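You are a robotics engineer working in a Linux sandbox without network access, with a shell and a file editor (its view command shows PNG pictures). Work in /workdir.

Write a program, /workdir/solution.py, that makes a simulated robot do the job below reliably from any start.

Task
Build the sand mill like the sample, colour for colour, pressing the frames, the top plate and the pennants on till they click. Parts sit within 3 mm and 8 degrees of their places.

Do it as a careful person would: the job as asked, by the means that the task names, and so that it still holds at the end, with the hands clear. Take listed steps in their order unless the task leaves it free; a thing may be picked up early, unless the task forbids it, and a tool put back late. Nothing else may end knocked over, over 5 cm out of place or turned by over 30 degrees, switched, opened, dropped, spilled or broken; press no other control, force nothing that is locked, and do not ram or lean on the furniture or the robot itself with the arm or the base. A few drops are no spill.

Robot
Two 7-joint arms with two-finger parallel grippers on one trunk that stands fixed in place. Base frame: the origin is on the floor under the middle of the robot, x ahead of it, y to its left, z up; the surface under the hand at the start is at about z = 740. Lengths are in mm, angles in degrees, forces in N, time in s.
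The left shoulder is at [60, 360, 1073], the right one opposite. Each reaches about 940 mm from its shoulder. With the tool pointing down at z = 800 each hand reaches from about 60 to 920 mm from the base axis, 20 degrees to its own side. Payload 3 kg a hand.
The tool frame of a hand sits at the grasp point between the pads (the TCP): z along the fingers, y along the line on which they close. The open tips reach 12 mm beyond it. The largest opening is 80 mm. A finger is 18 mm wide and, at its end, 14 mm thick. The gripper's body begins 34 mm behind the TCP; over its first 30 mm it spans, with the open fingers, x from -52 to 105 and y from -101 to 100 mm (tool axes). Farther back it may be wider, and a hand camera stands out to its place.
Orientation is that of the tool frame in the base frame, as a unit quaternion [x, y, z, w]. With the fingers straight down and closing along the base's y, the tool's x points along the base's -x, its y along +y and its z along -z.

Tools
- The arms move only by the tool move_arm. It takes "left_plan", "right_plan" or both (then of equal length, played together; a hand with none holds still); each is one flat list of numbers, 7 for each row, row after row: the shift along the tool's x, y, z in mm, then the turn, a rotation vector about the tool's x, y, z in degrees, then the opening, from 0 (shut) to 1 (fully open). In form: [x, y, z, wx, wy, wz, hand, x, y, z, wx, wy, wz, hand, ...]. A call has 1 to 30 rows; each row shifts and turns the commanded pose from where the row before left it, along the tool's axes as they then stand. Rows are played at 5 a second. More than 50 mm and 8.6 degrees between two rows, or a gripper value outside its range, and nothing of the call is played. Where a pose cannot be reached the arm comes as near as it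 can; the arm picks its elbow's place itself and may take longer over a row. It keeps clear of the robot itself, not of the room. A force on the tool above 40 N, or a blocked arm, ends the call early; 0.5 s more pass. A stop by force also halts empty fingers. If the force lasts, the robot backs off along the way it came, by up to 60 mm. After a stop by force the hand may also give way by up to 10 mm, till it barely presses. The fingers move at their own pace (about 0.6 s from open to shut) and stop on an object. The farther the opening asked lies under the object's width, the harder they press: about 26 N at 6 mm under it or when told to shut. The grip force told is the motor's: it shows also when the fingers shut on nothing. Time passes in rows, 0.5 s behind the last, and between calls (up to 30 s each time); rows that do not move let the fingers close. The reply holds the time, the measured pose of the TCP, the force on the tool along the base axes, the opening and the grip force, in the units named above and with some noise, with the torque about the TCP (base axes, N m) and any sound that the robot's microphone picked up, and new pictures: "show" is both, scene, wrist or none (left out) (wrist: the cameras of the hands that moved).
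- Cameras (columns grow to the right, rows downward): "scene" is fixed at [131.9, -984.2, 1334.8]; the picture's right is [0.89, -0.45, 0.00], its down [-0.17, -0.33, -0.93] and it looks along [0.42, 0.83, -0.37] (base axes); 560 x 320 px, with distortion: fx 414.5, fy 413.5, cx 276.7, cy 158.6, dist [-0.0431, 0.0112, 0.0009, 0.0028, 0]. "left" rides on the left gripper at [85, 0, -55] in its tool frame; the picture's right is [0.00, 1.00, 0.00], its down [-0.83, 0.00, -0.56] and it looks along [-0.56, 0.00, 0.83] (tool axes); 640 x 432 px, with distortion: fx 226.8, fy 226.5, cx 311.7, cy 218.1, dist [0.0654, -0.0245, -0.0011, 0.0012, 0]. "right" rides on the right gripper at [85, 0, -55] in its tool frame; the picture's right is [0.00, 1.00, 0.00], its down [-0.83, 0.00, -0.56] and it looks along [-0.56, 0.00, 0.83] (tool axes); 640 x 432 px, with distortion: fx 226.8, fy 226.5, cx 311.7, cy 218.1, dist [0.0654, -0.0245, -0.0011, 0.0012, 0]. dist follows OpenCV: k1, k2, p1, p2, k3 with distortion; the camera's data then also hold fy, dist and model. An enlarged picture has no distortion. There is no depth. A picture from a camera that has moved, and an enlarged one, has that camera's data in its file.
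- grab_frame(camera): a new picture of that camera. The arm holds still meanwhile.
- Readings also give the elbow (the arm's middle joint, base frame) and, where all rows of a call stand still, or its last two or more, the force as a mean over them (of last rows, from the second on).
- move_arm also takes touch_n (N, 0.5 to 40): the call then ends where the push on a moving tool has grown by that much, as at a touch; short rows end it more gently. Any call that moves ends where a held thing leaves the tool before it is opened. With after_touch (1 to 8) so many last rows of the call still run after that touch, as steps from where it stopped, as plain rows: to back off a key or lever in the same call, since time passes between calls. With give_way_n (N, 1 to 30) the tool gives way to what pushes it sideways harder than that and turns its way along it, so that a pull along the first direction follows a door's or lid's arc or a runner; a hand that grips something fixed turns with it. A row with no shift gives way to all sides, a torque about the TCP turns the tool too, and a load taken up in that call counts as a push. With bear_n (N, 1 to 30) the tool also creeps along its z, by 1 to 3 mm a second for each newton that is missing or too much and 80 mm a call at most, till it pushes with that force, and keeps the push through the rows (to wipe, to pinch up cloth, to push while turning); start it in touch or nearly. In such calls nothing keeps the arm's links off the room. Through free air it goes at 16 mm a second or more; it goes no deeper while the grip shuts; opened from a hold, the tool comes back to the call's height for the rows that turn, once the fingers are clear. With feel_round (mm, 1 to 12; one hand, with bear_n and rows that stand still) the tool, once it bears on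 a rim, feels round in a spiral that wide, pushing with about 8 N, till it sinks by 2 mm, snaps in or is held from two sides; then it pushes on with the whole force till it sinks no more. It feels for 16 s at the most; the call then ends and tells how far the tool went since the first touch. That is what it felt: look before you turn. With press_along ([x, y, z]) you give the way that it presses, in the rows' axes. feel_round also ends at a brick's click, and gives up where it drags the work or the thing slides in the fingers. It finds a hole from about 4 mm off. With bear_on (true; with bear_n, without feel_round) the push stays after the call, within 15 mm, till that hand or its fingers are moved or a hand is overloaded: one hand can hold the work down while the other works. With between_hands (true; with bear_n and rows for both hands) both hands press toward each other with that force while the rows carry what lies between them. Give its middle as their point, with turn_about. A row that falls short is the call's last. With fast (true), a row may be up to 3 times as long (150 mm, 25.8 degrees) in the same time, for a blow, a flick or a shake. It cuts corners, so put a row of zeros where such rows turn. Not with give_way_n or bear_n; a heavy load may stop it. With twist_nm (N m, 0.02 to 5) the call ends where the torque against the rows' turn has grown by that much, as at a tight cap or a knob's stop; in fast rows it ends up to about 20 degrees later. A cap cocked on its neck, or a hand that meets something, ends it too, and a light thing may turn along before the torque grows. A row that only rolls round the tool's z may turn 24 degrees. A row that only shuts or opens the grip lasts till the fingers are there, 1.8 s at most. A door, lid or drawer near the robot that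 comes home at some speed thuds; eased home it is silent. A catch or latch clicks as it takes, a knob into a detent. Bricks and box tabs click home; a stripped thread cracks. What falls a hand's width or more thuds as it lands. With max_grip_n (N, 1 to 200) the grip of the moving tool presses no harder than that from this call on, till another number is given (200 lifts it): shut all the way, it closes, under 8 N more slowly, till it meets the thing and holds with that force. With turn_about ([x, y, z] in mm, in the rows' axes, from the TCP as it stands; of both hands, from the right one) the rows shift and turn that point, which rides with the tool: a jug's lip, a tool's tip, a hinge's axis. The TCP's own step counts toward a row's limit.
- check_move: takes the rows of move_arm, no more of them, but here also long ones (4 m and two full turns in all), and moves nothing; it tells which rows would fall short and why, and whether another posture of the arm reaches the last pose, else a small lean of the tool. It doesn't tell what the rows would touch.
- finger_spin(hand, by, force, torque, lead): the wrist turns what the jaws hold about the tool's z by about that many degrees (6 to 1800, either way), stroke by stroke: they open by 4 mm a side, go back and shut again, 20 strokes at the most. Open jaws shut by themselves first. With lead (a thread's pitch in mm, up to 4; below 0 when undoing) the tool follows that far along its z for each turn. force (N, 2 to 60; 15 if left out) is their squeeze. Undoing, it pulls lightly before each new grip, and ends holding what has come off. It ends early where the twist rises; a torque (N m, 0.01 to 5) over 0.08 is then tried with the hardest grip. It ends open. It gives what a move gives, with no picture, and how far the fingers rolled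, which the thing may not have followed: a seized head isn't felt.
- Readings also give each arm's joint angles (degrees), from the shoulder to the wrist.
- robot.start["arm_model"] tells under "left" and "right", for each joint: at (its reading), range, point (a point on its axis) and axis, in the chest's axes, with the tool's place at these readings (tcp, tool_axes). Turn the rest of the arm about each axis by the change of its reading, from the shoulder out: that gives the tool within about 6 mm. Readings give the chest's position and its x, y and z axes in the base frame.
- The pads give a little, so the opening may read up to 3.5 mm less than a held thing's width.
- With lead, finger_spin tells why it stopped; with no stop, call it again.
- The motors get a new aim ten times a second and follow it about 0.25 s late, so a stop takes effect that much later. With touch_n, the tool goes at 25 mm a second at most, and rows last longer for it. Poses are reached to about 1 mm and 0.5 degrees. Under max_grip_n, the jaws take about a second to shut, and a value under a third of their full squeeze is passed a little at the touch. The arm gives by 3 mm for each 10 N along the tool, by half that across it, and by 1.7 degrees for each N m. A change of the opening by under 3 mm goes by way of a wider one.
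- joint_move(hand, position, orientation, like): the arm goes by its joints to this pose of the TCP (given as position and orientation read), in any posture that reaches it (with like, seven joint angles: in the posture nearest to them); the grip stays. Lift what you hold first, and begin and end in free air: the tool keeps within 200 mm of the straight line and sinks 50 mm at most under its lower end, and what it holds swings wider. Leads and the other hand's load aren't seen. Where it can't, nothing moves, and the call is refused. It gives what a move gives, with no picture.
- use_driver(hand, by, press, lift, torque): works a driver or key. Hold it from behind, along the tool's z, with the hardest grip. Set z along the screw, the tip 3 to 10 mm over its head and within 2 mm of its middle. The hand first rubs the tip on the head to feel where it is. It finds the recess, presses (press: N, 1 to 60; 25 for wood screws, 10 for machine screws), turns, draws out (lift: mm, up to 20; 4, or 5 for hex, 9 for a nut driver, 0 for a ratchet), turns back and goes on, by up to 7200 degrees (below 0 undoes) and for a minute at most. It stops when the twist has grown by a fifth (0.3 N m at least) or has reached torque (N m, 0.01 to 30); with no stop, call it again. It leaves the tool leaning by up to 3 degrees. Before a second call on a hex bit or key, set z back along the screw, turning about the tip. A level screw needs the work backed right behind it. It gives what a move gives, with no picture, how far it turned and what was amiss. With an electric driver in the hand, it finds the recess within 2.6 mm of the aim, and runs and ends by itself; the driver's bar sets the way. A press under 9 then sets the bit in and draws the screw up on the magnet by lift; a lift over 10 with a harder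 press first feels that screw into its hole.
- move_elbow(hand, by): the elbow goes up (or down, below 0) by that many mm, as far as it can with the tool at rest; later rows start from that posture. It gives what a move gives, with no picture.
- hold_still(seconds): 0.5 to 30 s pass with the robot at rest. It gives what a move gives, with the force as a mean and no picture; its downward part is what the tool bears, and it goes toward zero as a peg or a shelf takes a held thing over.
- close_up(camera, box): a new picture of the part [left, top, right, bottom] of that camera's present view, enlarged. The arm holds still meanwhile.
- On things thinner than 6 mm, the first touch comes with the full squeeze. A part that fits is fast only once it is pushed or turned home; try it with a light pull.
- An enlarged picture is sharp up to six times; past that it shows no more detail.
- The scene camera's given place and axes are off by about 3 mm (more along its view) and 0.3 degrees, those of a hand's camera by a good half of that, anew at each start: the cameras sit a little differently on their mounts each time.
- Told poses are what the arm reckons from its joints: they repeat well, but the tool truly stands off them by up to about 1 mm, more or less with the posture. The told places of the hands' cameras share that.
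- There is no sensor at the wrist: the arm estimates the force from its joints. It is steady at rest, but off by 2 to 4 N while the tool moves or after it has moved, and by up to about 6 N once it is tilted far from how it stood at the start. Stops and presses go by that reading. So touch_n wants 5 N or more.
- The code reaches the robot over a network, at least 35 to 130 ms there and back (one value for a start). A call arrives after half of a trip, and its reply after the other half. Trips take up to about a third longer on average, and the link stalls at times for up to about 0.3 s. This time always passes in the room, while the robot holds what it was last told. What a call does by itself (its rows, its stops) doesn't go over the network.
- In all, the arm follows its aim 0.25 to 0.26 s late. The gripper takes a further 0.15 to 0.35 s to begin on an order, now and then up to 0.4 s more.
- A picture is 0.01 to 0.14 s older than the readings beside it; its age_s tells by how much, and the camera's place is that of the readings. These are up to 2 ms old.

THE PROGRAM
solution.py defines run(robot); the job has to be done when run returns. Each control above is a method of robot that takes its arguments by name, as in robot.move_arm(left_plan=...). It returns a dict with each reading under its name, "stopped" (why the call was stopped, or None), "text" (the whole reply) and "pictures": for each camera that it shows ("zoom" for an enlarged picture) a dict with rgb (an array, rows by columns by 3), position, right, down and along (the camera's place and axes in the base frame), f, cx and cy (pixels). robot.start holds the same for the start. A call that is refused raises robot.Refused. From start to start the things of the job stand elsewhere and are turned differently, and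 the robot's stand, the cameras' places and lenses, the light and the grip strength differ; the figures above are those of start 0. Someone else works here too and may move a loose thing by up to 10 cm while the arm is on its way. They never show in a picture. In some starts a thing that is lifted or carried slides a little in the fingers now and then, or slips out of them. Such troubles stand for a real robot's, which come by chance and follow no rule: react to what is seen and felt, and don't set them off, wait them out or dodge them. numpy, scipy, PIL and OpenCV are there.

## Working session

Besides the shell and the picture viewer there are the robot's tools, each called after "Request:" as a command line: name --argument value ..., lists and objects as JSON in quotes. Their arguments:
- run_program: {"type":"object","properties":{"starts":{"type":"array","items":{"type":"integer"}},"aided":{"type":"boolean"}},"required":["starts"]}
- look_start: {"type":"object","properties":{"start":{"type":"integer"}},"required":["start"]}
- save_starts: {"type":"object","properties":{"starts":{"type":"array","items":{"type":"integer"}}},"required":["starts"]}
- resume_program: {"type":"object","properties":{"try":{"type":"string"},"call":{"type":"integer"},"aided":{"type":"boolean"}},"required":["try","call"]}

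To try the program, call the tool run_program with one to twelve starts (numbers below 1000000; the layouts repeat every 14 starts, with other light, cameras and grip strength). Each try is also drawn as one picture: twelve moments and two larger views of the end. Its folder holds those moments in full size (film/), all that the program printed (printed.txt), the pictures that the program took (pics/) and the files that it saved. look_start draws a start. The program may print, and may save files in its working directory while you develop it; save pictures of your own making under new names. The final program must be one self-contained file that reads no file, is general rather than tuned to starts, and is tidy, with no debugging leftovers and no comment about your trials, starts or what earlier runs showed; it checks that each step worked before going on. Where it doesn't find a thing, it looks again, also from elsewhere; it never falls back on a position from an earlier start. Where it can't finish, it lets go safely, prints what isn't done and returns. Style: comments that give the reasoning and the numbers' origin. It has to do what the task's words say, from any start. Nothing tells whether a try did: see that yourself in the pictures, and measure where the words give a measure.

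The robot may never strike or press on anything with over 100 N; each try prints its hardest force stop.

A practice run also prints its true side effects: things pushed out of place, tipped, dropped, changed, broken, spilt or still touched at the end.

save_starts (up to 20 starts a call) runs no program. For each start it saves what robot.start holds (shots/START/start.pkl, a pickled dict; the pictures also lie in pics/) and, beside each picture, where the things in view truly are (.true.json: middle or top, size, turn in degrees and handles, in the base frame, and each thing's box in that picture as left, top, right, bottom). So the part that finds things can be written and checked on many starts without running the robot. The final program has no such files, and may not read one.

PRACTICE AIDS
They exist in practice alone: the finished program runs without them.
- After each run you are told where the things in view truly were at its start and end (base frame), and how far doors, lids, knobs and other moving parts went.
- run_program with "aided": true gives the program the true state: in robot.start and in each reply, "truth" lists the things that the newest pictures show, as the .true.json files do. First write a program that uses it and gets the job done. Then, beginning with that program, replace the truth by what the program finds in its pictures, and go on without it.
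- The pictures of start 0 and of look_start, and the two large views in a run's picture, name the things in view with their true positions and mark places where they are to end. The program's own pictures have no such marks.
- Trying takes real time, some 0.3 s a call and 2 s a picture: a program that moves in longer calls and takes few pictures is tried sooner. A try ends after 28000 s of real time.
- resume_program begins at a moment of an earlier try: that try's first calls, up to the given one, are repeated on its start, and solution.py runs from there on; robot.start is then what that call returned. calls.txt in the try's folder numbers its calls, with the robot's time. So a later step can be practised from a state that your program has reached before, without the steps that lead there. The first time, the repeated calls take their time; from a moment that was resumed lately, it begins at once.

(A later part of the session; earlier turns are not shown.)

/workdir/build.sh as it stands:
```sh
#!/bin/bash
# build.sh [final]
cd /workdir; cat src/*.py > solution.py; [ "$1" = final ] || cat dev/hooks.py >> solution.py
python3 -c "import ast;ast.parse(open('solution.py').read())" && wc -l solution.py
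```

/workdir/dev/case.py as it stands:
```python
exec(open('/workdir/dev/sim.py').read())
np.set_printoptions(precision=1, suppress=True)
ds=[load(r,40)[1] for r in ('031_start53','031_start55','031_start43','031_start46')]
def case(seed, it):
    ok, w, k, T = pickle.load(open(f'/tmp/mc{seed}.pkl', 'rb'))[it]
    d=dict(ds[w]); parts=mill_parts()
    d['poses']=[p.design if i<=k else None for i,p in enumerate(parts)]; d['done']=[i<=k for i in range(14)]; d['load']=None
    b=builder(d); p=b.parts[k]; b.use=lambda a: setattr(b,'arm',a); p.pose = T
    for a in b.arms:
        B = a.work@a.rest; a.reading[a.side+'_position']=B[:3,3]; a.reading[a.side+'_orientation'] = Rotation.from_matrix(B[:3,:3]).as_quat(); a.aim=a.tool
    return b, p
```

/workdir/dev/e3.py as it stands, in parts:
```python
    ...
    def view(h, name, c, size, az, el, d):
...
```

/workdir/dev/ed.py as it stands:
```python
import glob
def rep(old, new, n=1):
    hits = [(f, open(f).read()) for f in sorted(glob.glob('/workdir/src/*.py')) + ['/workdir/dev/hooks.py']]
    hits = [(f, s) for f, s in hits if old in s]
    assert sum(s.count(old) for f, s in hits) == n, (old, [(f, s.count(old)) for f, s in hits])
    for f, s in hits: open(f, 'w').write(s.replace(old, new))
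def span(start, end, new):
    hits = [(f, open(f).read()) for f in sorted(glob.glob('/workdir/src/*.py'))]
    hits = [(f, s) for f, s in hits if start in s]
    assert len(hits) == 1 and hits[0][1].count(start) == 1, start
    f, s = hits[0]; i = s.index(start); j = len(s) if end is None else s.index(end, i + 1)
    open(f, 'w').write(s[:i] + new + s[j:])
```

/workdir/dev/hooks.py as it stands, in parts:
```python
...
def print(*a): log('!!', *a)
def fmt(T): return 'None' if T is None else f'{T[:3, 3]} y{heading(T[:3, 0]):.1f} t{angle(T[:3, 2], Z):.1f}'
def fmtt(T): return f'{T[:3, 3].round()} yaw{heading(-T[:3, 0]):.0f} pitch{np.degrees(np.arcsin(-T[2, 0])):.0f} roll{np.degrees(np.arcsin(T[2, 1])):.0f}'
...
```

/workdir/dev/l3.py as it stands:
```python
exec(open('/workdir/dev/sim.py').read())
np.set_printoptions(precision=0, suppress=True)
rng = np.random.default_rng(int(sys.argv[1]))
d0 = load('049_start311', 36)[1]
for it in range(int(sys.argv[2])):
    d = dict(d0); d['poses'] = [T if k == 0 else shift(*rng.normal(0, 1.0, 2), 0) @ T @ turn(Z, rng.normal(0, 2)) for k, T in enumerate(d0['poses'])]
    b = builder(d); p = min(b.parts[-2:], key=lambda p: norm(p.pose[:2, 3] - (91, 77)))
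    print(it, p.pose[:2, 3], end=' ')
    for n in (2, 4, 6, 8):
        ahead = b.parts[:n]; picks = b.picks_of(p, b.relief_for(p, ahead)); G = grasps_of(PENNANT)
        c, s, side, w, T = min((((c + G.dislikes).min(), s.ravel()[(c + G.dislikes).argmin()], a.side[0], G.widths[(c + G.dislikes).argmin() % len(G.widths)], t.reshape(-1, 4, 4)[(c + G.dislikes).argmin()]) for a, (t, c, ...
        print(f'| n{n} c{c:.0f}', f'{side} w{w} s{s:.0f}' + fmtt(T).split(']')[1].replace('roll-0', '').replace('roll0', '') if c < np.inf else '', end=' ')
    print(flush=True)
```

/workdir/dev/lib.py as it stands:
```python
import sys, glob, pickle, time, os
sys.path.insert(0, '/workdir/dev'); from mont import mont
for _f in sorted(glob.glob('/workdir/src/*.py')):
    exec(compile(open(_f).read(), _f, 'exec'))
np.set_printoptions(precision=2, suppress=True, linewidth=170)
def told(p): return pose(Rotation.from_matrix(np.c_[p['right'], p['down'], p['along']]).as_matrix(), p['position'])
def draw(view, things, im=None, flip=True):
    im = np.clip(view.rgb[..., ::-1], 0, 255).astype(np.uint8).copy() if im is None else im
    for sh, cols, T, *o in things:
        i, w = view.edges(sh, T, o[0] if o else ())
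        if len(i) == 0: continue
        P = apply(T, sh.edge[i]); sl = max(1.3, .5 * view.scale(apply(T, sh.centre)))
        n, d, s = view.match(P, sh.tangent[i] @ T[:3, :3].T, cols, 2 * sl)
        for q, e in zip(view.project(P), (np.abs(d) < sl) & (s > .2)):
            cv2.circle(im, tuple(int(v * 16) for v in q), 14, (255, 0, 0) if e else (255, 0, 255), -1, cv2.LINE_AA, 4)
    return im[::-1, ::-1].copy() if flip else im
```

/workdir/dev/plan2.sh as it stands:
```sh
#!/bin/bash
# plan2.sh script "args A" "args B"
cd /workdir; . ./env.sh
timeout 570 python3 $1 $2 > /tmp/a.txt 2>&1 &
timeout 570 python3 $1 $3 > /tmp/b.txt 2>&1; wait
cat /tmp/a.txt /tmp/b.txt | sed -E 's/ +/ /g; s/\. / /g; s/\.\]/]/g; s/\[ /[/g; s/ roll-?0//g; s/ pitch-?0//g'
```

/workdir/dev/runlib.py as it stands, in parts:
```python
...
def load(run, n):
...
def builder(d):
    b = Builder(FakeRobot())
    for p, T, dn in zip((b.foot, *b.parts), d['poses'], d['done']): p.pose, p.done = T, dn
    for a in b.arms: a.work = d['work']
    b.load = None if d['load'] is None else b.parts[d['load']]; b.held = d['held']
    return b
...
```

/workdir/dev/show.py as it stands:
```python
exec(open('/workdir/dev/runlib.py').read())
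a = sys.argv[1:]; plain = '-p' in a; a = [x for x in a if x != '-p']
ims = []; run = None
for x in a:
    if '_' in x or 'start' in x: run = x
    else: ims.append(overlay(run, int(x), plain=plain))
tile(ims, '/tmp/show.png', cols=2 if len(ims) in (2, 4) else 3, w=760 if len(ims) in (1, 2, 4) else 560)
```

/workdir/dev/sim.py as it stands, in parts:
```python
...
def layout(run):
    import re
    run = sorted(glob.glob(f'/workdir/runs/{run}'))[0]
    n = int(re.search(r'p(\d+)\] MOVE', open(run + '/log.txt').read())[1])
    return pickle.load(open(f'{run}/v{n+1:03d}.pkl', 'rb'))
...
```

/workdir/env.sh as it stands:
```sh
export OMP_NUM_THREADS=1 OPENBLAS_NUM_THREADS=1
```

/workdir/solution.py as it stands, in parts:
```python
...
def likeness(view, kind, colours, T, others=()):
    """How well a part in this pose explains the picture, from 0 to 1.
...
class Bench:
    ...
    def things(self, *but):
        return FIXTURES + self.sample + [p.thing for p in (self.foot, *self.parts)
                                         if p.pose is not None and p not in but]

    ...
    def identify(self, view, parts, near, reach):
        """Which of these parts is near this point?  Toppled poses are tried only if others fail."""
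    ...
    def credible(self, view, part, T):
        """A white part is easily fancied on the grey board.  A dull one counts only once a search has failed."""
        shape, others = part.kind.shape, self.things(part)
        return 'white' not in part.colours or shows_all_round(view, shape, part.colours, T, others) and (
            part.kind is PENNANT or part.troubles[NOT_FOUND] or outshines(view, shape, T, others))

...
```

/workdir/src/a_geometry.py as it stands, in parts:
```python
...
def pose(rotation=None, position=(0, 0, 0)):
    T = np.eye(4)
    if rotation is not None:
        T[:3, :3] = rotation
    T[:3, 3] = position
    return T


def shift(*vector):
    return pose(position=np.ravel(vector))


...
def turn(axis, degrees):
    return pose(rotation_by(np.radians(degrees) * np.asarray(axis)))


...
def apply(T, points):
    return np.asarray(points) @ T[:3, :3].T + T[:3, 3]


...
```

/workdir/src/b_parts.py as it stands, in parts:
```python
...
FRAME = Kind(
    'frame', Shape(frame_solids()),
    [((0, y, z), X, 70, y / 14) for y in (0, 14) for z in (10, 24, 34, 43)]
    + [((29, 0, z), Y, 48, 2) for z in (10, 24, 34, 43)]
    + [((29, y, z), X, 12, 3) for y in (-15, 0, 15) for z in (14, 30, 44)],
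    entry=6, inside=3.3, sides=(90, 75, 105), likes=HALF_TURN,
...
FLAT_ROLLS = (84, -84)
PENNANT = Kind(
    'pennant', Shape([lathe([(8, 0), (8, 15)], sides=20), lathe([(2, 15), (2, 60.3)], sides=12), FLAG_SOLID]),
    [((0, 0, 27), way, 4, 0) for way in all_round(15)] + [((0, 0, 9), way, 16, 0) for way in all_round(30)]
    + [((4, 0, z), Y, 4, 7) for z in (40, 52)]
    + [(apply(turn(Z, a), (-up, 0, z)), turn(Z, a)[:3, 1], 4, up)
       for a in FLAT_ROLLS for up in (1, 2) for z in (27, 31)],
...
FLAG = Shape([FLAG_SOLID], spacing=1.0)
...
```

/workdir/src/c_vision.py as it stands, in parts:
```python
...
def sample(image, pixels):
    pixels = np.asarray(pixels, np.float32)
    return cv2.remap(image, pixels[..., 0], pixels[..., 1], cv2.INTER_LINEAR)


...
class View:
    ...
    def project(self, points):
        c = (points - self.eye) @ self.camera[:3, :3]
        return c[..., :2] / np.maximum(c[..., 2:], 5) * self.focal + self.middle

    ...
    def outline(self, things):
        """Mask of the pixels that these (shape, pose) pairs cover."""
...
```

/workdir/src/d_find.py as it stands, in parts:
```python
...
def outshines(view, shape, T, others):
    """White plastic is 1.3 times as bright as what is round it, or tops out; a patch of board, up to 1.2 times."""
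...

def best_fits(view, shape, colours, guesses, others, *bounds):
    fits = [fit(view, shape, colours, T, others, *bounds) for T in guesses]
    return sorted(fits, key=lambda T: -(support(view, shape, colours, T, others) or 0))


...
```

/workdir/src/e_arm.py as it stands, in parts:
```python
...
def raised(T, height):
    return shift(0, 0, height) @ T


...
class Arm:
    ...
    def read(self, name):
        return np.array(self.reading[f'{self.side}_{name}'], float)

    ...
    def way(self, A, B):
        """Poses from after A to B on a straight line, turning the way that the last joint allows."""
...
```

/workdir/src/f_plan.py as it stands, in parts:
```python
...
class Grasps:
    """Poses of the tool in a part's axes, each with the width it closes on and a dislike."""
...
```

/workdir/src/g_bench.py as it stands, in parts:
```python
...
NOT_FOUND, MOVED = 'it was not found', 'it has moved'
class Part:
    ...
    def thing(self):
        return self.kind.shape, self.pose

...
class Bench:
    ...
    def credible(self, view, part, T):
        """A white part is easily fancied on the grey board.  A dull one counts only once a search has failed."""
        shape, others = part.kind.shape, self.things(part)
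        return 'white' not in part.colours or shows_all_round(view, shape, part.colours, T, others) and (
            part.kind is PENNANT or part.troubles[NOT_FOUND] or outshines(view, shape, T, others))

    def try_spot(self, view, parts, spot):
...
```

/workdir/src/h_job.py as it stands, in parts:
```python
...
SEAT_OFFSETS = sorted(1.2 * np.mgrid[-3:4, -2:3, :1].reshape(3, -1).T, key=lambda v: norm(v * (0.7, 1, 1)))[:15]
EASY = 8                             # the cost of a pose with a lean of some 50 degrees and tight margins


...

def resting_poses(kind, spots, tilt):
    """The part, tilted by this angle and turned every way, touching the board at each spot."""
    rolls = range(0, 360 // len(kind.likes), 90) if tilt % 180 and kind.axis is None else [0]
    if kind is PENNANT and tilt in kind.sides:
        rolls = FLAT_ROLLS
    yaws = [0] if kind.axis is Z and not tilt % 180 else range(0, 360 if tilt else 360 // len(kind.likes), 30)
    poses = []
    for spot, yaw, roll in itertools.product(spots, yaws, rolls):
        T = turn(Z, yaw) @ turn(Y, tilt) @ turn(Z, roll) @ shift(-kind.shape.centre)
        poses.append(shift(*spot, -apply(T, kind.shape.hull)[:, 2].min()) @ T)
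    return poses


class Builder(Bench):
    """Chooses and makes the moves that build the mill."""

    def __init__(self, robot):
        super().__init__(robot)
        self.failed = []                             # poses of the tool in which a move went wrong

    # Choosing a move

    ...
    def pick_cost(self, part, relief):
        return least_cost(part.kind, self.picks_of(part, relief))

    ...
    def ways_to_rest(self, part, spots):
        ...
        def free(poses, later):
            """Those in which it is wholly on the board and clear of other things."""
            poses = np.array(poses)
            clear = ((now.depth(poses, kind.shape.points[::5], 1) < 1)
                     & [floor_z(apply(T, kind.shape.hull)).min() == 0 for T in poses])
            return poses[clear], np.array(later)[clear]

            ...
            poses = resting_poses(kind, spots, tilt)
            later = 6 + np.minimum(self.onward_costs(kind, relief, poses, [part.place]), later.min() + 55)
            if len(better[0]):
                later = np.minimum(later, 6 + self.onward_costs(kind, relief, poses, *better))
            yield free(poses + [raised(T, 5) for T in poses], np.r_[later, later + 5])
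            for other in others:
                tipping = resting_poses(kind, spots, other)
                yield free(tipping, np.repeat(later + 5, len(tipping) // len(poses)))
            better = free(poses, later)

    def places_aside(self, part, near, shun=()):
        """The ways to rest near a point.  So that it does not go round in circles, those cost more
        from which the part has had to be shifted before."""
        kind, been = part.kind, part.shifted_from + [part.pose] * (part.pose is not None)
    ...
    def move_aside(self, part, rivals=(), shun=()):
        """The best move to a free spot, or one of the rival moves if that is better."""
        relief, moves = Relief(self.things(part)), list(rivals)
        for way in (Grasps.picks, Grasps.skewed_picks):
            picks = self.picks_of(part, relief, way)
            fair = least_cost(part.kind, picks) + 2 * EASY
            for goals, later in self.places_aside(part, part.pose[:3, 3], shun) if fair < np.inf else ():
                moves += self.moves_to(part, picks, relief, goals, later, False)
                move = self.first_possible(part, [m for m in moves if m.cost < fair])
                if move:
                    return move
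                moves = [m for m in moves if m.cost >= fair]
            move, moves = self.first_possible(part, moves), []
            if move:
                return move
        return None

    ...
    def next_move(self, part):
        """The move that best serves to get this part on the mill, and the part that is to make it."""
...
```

```bash
cd /workdir && . ./env.sh && cat > /tmp/e.py <<'EOF'
exec(open('dev/ed.py').read())
span('''def resting_poses(kind, spots, tilt):''', '''class Builder(Bench):''', '''def on_board(kind, spots, turns):
    """The part, turned in each of these ways, touching the board at each spot."""
    centred = [R @ shift(-kind.shape.centre) for R in turns]
    return [shift(*spot, -apply(T, kind.shape.hull)[:, 2].min()) @ T for spot in spots for T in centred]


def resting_poses(kind, spots, tilt):
    """The part on the board at each spot, tilted by this angle and turned every way."""
    rolls = range(0, 360 // len(kind.likes), 90) if tilt % 180 and kind.axis is None else [0]
    if kind is PENNANT and tilt in kind.sides:
        rolls = FLAT_ROLLS
    yaws = [0] if kind.axis is Z and not tilt % 180 else range(0, 360 if tilt else 360 // len(kind.likes), 30)
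    return on_board(kind, spots, [turn(Z, yaw) @ turn(Y, tilt) @ turn(Z, roll) for yaw in yaws for roll in rolls])


''')
rep('''            better = free(poses, later)
''', '''            better = free(poses, later)
        if part.pose is not None:
            poses = on_board(kind, spots, [turn(Z, yaw) @ pose(part.pose[:3, :3]) for yaw in range(0, 360, 30)])
            yield free([raised(T, 3) for T in poses], [80] * len(poses))
''')
EOF
python3 /tmp/e.py; cat > /tmp/t.py <<'EOF'
exec(open('/workdir/dev/case.py').read())
for s, it in ((12, 15), (11, 54), (12, 22)):
    b, p = case(s, it)
    try: q, m = b.next_move(p); print(it, p, m.cost, m.width, m.slide, fmtt(m.pick), fmtt(m.put))
    except Trouble as e: print(it, e)
runs = {}
for r in sorted(glob.glob('/workdir/runs/042*') + glob.glob('/workdir/runs/040*') + glob.glob('/workdir/runs/033*')): runs[int(r.split('start')[1]) % 14] = os.path.basename(r)
for w in (5, 12):
    d = layout(runs[w]); print(runs[w], [fmt(T) for T in d['poses'][-2:]])
EOF
python3 /tmp/t.py; grep -H "MOVE red pennant" runs/04[0-2]_start{103,145,131,110,124,152}/log.txt 2>/dev/null | cut -c6-190
```

```text
15 red pennant 113.64138684556077 16 0.0 [-145.   34.   15.] yaw108 pitch1 roll-6 [-111.  -62.   19.] yaw78 pitch6 roll-6
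54 red pennant 135.06229613093393 4 27.0 [-107.  -10.   18.] yaw170 pitch-53 roll3 [-24. -88.  20.] yaw-33 pitch-53 roll3
22 no grasp is within reach
042_start145 ['[  14.7 -142.7  -12. ] y28.9 t0.0', '[ 58.8 100.    6.5] y-27.4 t52.7']
042_start152 ['[ 97.6 -10.5   0.1] y-103.3 t0.0', '[280.2 -96.   -4.3] y-130.4 t70.7']
042_start145/log.txt:[414s c316 p72] MOVE red pennant ASIDE right cost 34.3 w16 s0 [51. 91. 19.] yaw-136 pitch-3 roll-2 -> [ 95. -97.  19.] yaw65 pitch39 roll-6
042_start145/log.txt:[728s c538 p111] MOVE red pennant seat right cost 0.2 w4 s0 [  15. -143.   19.] yaw-166 pitch0 roll0 -> [ 24.   1. 221.] yaw165 pitch-0 roll-0
042_start145/log.txt:[772s c578 p116] MOVE red pennant seat right cost 0.7 w4 s0 [ 263. -106.   31.] yaw51 pitch-0 roll-0 -> [-64.   2. 221.] yaw-180 pitch-0 roll-0
040_start131/log.txt:[669s c522 p102] MOVE red pennant seat right cost 0.2 w4 s0 [  15. -144.   19.] yaw-166 pitch0 roll0 -> [ 24.  -0. 221.] yaw165 pitch0 roll0
040_start131/log.txt:[712s c560 p107] MOVE red pennant seat right cost 0.7 w4 s0 [ 264. -105.   31.] yaw51 pitch-0 roll0 -> [-64.  -1. 221.] yaw-180 pitch-0 roll-0
040_start124/log.txt:[650s c482 p98] MOVE red pennant ASIDE left cost 21.4 w4 s0 [ 99. -16.  31.] yaw-58 pitch-60 roll0 -> [ 13. -88.  30.] yaw-15 pitch-60 roll0
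040_start124/log.txt:[687s c502 p102] MOVE red pennant seat right cost 1.4 w4 s0 [  8. -86.  31.] yaw120 pitch10 roll-0 -> [ 24.  -1. 221.] yaw179 pitch10 roll0
040_start124/log.txt:[766s c559 p109] MOVE red pennant ASIDE right cost 27.2 w4 s0 [ 328. -100.   20.] yaw-173 pitch-1 roll-20 -> [-121.  -86.   53.] yaw-90 pitch-70 roll0
040_start124/log.txt:[812s c584 p113] MOVE red pennant seat left cost 2.2 w4 s0 [-120.  -80.   31.] yaw75 pitch-0 roll0 -> [-64.   1. 221.] yaw164 pitch0 roll0
042_start152/log.txt:[581s c460 p92] MOVE red pennant ASIDE left cost 21.4 w4 s0 [101. -16.  31.] yaw-58 pitch-60 roll0 -> [ 13. -88.  30.] yaw-15 pitch-60 roll0
042_start152/log.txt:[618s c482 p96] MOVE red pennant seat right cost 1.4 w4 s0 [  9. -86.  31.] yaw119 pitch10 roll-0 -> [ 24.  -0. 220.] yaw179 pitch10 roll0
042_start152/log.txt:[680s c523 p101] MOVE red pennant ASIDE right cost 27.2 w4 s0 [328. -98.  20.] yaw-173 pitch-1 roll-20 -> [-121.  -86.   53.] yaw-90 pitch-70 roll0
042_start152/log.txt:[726s c549 p105] MOVE red pennant seat left cost 2.2 w4 s0 [-121.  -80.   31.] yaw76 pitch-0 roll0 -> [-65.   1. 220.] yaw164 pitch0 roll0
```

```bash
cd /workdir && . ./env.sh && grep -c "shows_all_round" runs/042_start145/solution.py; grep "pennant" runs/042_start145/log.txt | head -8 | cut -c1-170; cat > /tmp/t.py <<'EOF'
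exec(open('/workdir/dev/runlib.py').read())
for n in range(10, 36):
    v, d = load('042_start145', n); e = load('042_start145', n + 1)[1]
    if d['poses'][-1] is None and e['poses'][-1] is not None:
        b = builder(d); p = b.parts[-1]; T = e['poses'][-1]
        print(n, fmt(T), likeness(v, PENNANT, p.colours, T, b.things(p)), b.credible(v, p, T))
        s, T, _ = b.identify(v, [p], apply(T, PENNANT.shape.centre), 12); print(s, fmt(T), b.credible(v, p, T))
EOF
python3 /tmp/t.py
```

```text
2
[18s c20 p15]   identify [  26. -131.   15.] 35 -> red pennant 0.79 [  15.  -143.5  -11.9] y29.0 t0.0  1.3s
[18s c21 p16]   identify [  21. -140.   18.] 12 -> red pennant 0.83 [  14.7 -142.7  -12. ] y28.9 t0.0  2.0s
[18s c27 p22]   identify [ 94. 103.  15.] 35 -> red pennant 0.39 [61.9 63.4  0. ] y138.6 t0.0  4.8s
[18s c28 p23]   identify [57. 68. 30.] 12 -> red pennant 0.69 [ 58.8 100.    6.5] y-27.4 t52.7  5.2s
[414s c316 p72] MOVE red pennant ASIDE right cost 34.3 w16 s0 [51. 91. 19.] yaw-136 pitch-3 roll-2 -> [ 95. -97.  19.] yaw65 pitch39 roll-6
[422s c320 p73]   identify [48. 80. 27.] 15 -> red pennant 0.09 [50.3 58.3  0. ] y-143.1 t0.0  4.0s
[422s c320 p73]   measure red pennant None  
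[439s c327 p74]   identify [-283. -168.   15.] 35 -> red pennant 0.04 [-319.3 -133.1  -11.9] y-95.9 t0.0  5.1s
23 [58.81 99.99  6.52] y-27.4 t52.7 0.6899840303370058 True
0.48854774236679077 [67.27 87.58 18.78] y-122.9 t105.8 True
```

```bash
cd /workdir && . ./env.sh && python3 dev/show.py 042_start145 22 23 && cp /tmp/show.png /tmp/s1.png && python3 dev/show.py -p 042_start145 22 23 && python3 -c "
import cv2, numpy as np
cv2.imwrite('/tmp/show.png', np.vstack([cv2.imread('/tmp/s1.png'), cv2.imread('/tmp/show.png')]))"
```

```text
(no output)
```

View /tmp/show.png

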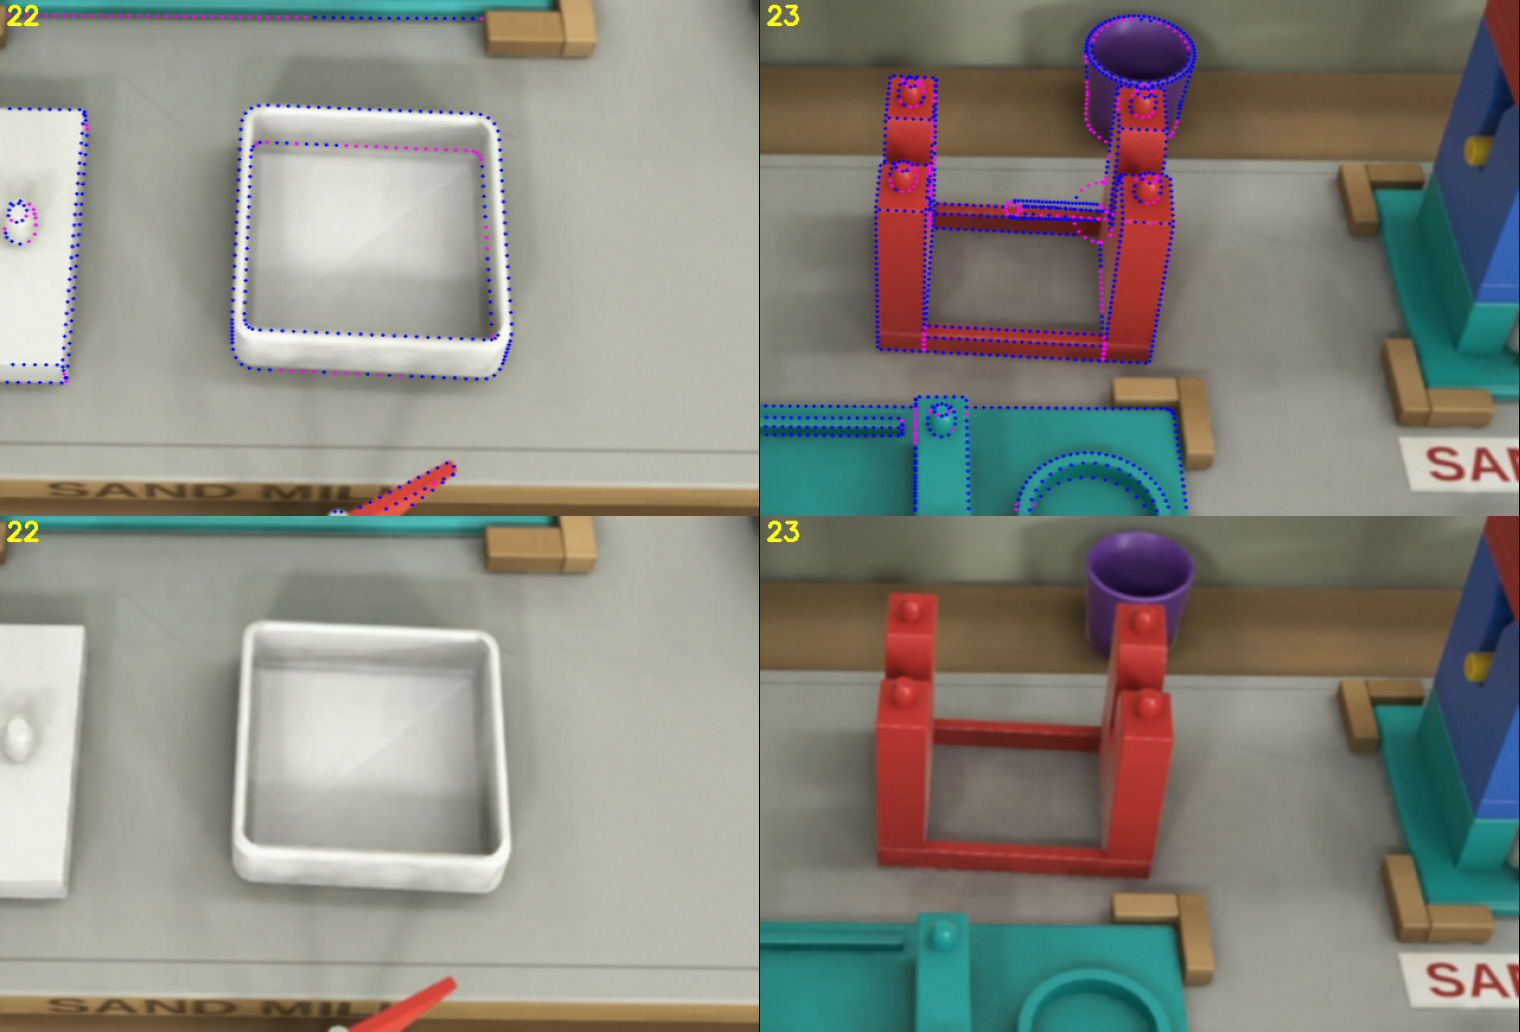

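```bash
cd /workdir && . ./env.sh && grep -n -A8 "^def sample" src/c_vision.py; cat > /tmp/e.py <<'EOF'
exec(open('dev/ed.py').read())
rep('''def best_fits(view''', '''def has_own_flag(view, T, others):
    """A bar of the red frame can pass for a pennant's flag."""
    frames = np.float32(view.outline([thing for thing in others if thing[0] is FRAME.shape]))
    return sample(frames, view.project(apply(T, FLAG.points))[None]).mean() < 0.5


def best_fits(view''')
rep('''            part.kind is PENNANT or part.troubles[NOT_FOUND] or outshines(view, shape, T, others))
''', '''            part.kind is PENNANT and has_own_flag(view, T, others)
            or part.troubles[NOT_FOUND] or outshines(view, shape, T, others))
''')
EOF
python3 /tmp/e.py; cat > /tmp/t.py <<'EOF'
exec(open('/workdir/dev/runlib.py').read())
tot = 0
for run in sorted(glob.glob('/workdir/runs/04[0267]*')):
    N = len(glob.glob(run + '/v*.pkl')); P = [pickle.load(open(f'{run}/v{n:03d}.pkl', 'rb')) for n in range(1, N + 1)]
    for n in range(5, N - 1):
        for k in (-1, -2):
            if P[n - 1]['poses'][k] is None and P[n]['poses'][k] is not None and P[n - 1]['load'] is None:
                v, d = load(run, n); b = builder(d); p = b.parts[k]; T = P[n]['poses'][k]; tot += 1
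                if not has_own_flag(v, T, b.things(p)) or not b.credible(v, p, T): print(run[-12:], n, fmt(T), has_own_flag(v, T, b.things(p)), b.credible(v, p, T))
print(tot)
EOF
python3 /tmp/t.py
```

```text
23:def sample(image, pixels):
24-    pixels = np.asarray(pixels, np.float32)
25-    return cv2.remap(image, pixels[..., 0], pixels[..., 1], cv2.INTER_LINEAR)
26-
27-
28-def smooth(image, sigma):
29-    small = cv2.resize(image, None, fx=0.25, fy=0.25, interpolation=cv2.INTER_AREA)
30-    return cv2.resize(cv2.GaussianBlur(small, (0, 0), sigma / 4), image.shape[1::-1])
31-
042_start145 23 [58.81 99.99  6.52] y-27.4 t52.7 False False
93
```

```bash
cd /workdir && . ./env.sh && sed 's/for n in (2, 4, 6, 8)/for n in (6, 8)/; s/b.relief_for(p, ahead))/b.relief_for(p, ahead), Grasps.skewed_picks)/' dev/l3.py > /tmp/l3s.py; dev/plan2.sh /tmp/l3s.py "0 3" "1 3"
```

```text
0 [92 77] | n6 c26 r w4 s4 yaw165 pitch-7 roll-29 | n8 cinf 
1 [93 77] | n6 c30 r w4 s4 yaw168 pitch-7 roll-29 | n8 cinf 
2 [92 77] | n6 c26 r w4 s4 yaw165 pitch-7 roll-29 | n8 cinf 
0 [94 78] | n6 c26 r w4 s4 yaw166 pitch-7 roll-29 | n8 cinf 
1 [91 78] | n6 c29 r w4 s4 yaw165 pitch-7 roll-29 | n8 cinf 
2 [92 77] | n6 c26 r w4 s4 yaw166 pitch-7 roll-29 | n8 cinf 
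```

```bash
cd /workdir && . ./env.sh && cat > /tmp/e.py <<'EOF'
exec(open('dev/ed.py').read())
rep('''        for way in (Grasps.picks, Grasps.skewed_picks):
''', '''        ways = Grasps.picks, Grasps.skewed_picks
        for way in ways if self.pick_cost(part, relief) < RASH else ways[::-1]:
''')
rep('''EASY = 8                             # the cost of a pose with a lean of some 50 degrees and tight margins
''', '''EASY = 8                             # the cost of a pose with a lean of some 50 degrees and tight margins,
RASH = 65                            # and of a pick that pushes a slender part so far that it will topple
''')
EOF
python3 /tmp/e.py; ./build.sh; python3 -c "print([(n, n % 14) for n in (325, 339, 353, 324, 338, 313, 327, 315, 317, 312, 320, 316)])"
```

```text
2548 solution.py
[(325, 3), (339, 3), (353, 3), (324, 2), (338, 2), (313, 5), (327, 5), (315, 7), (317, 9), (312, 4), (320, 12), (316, 8)]
```

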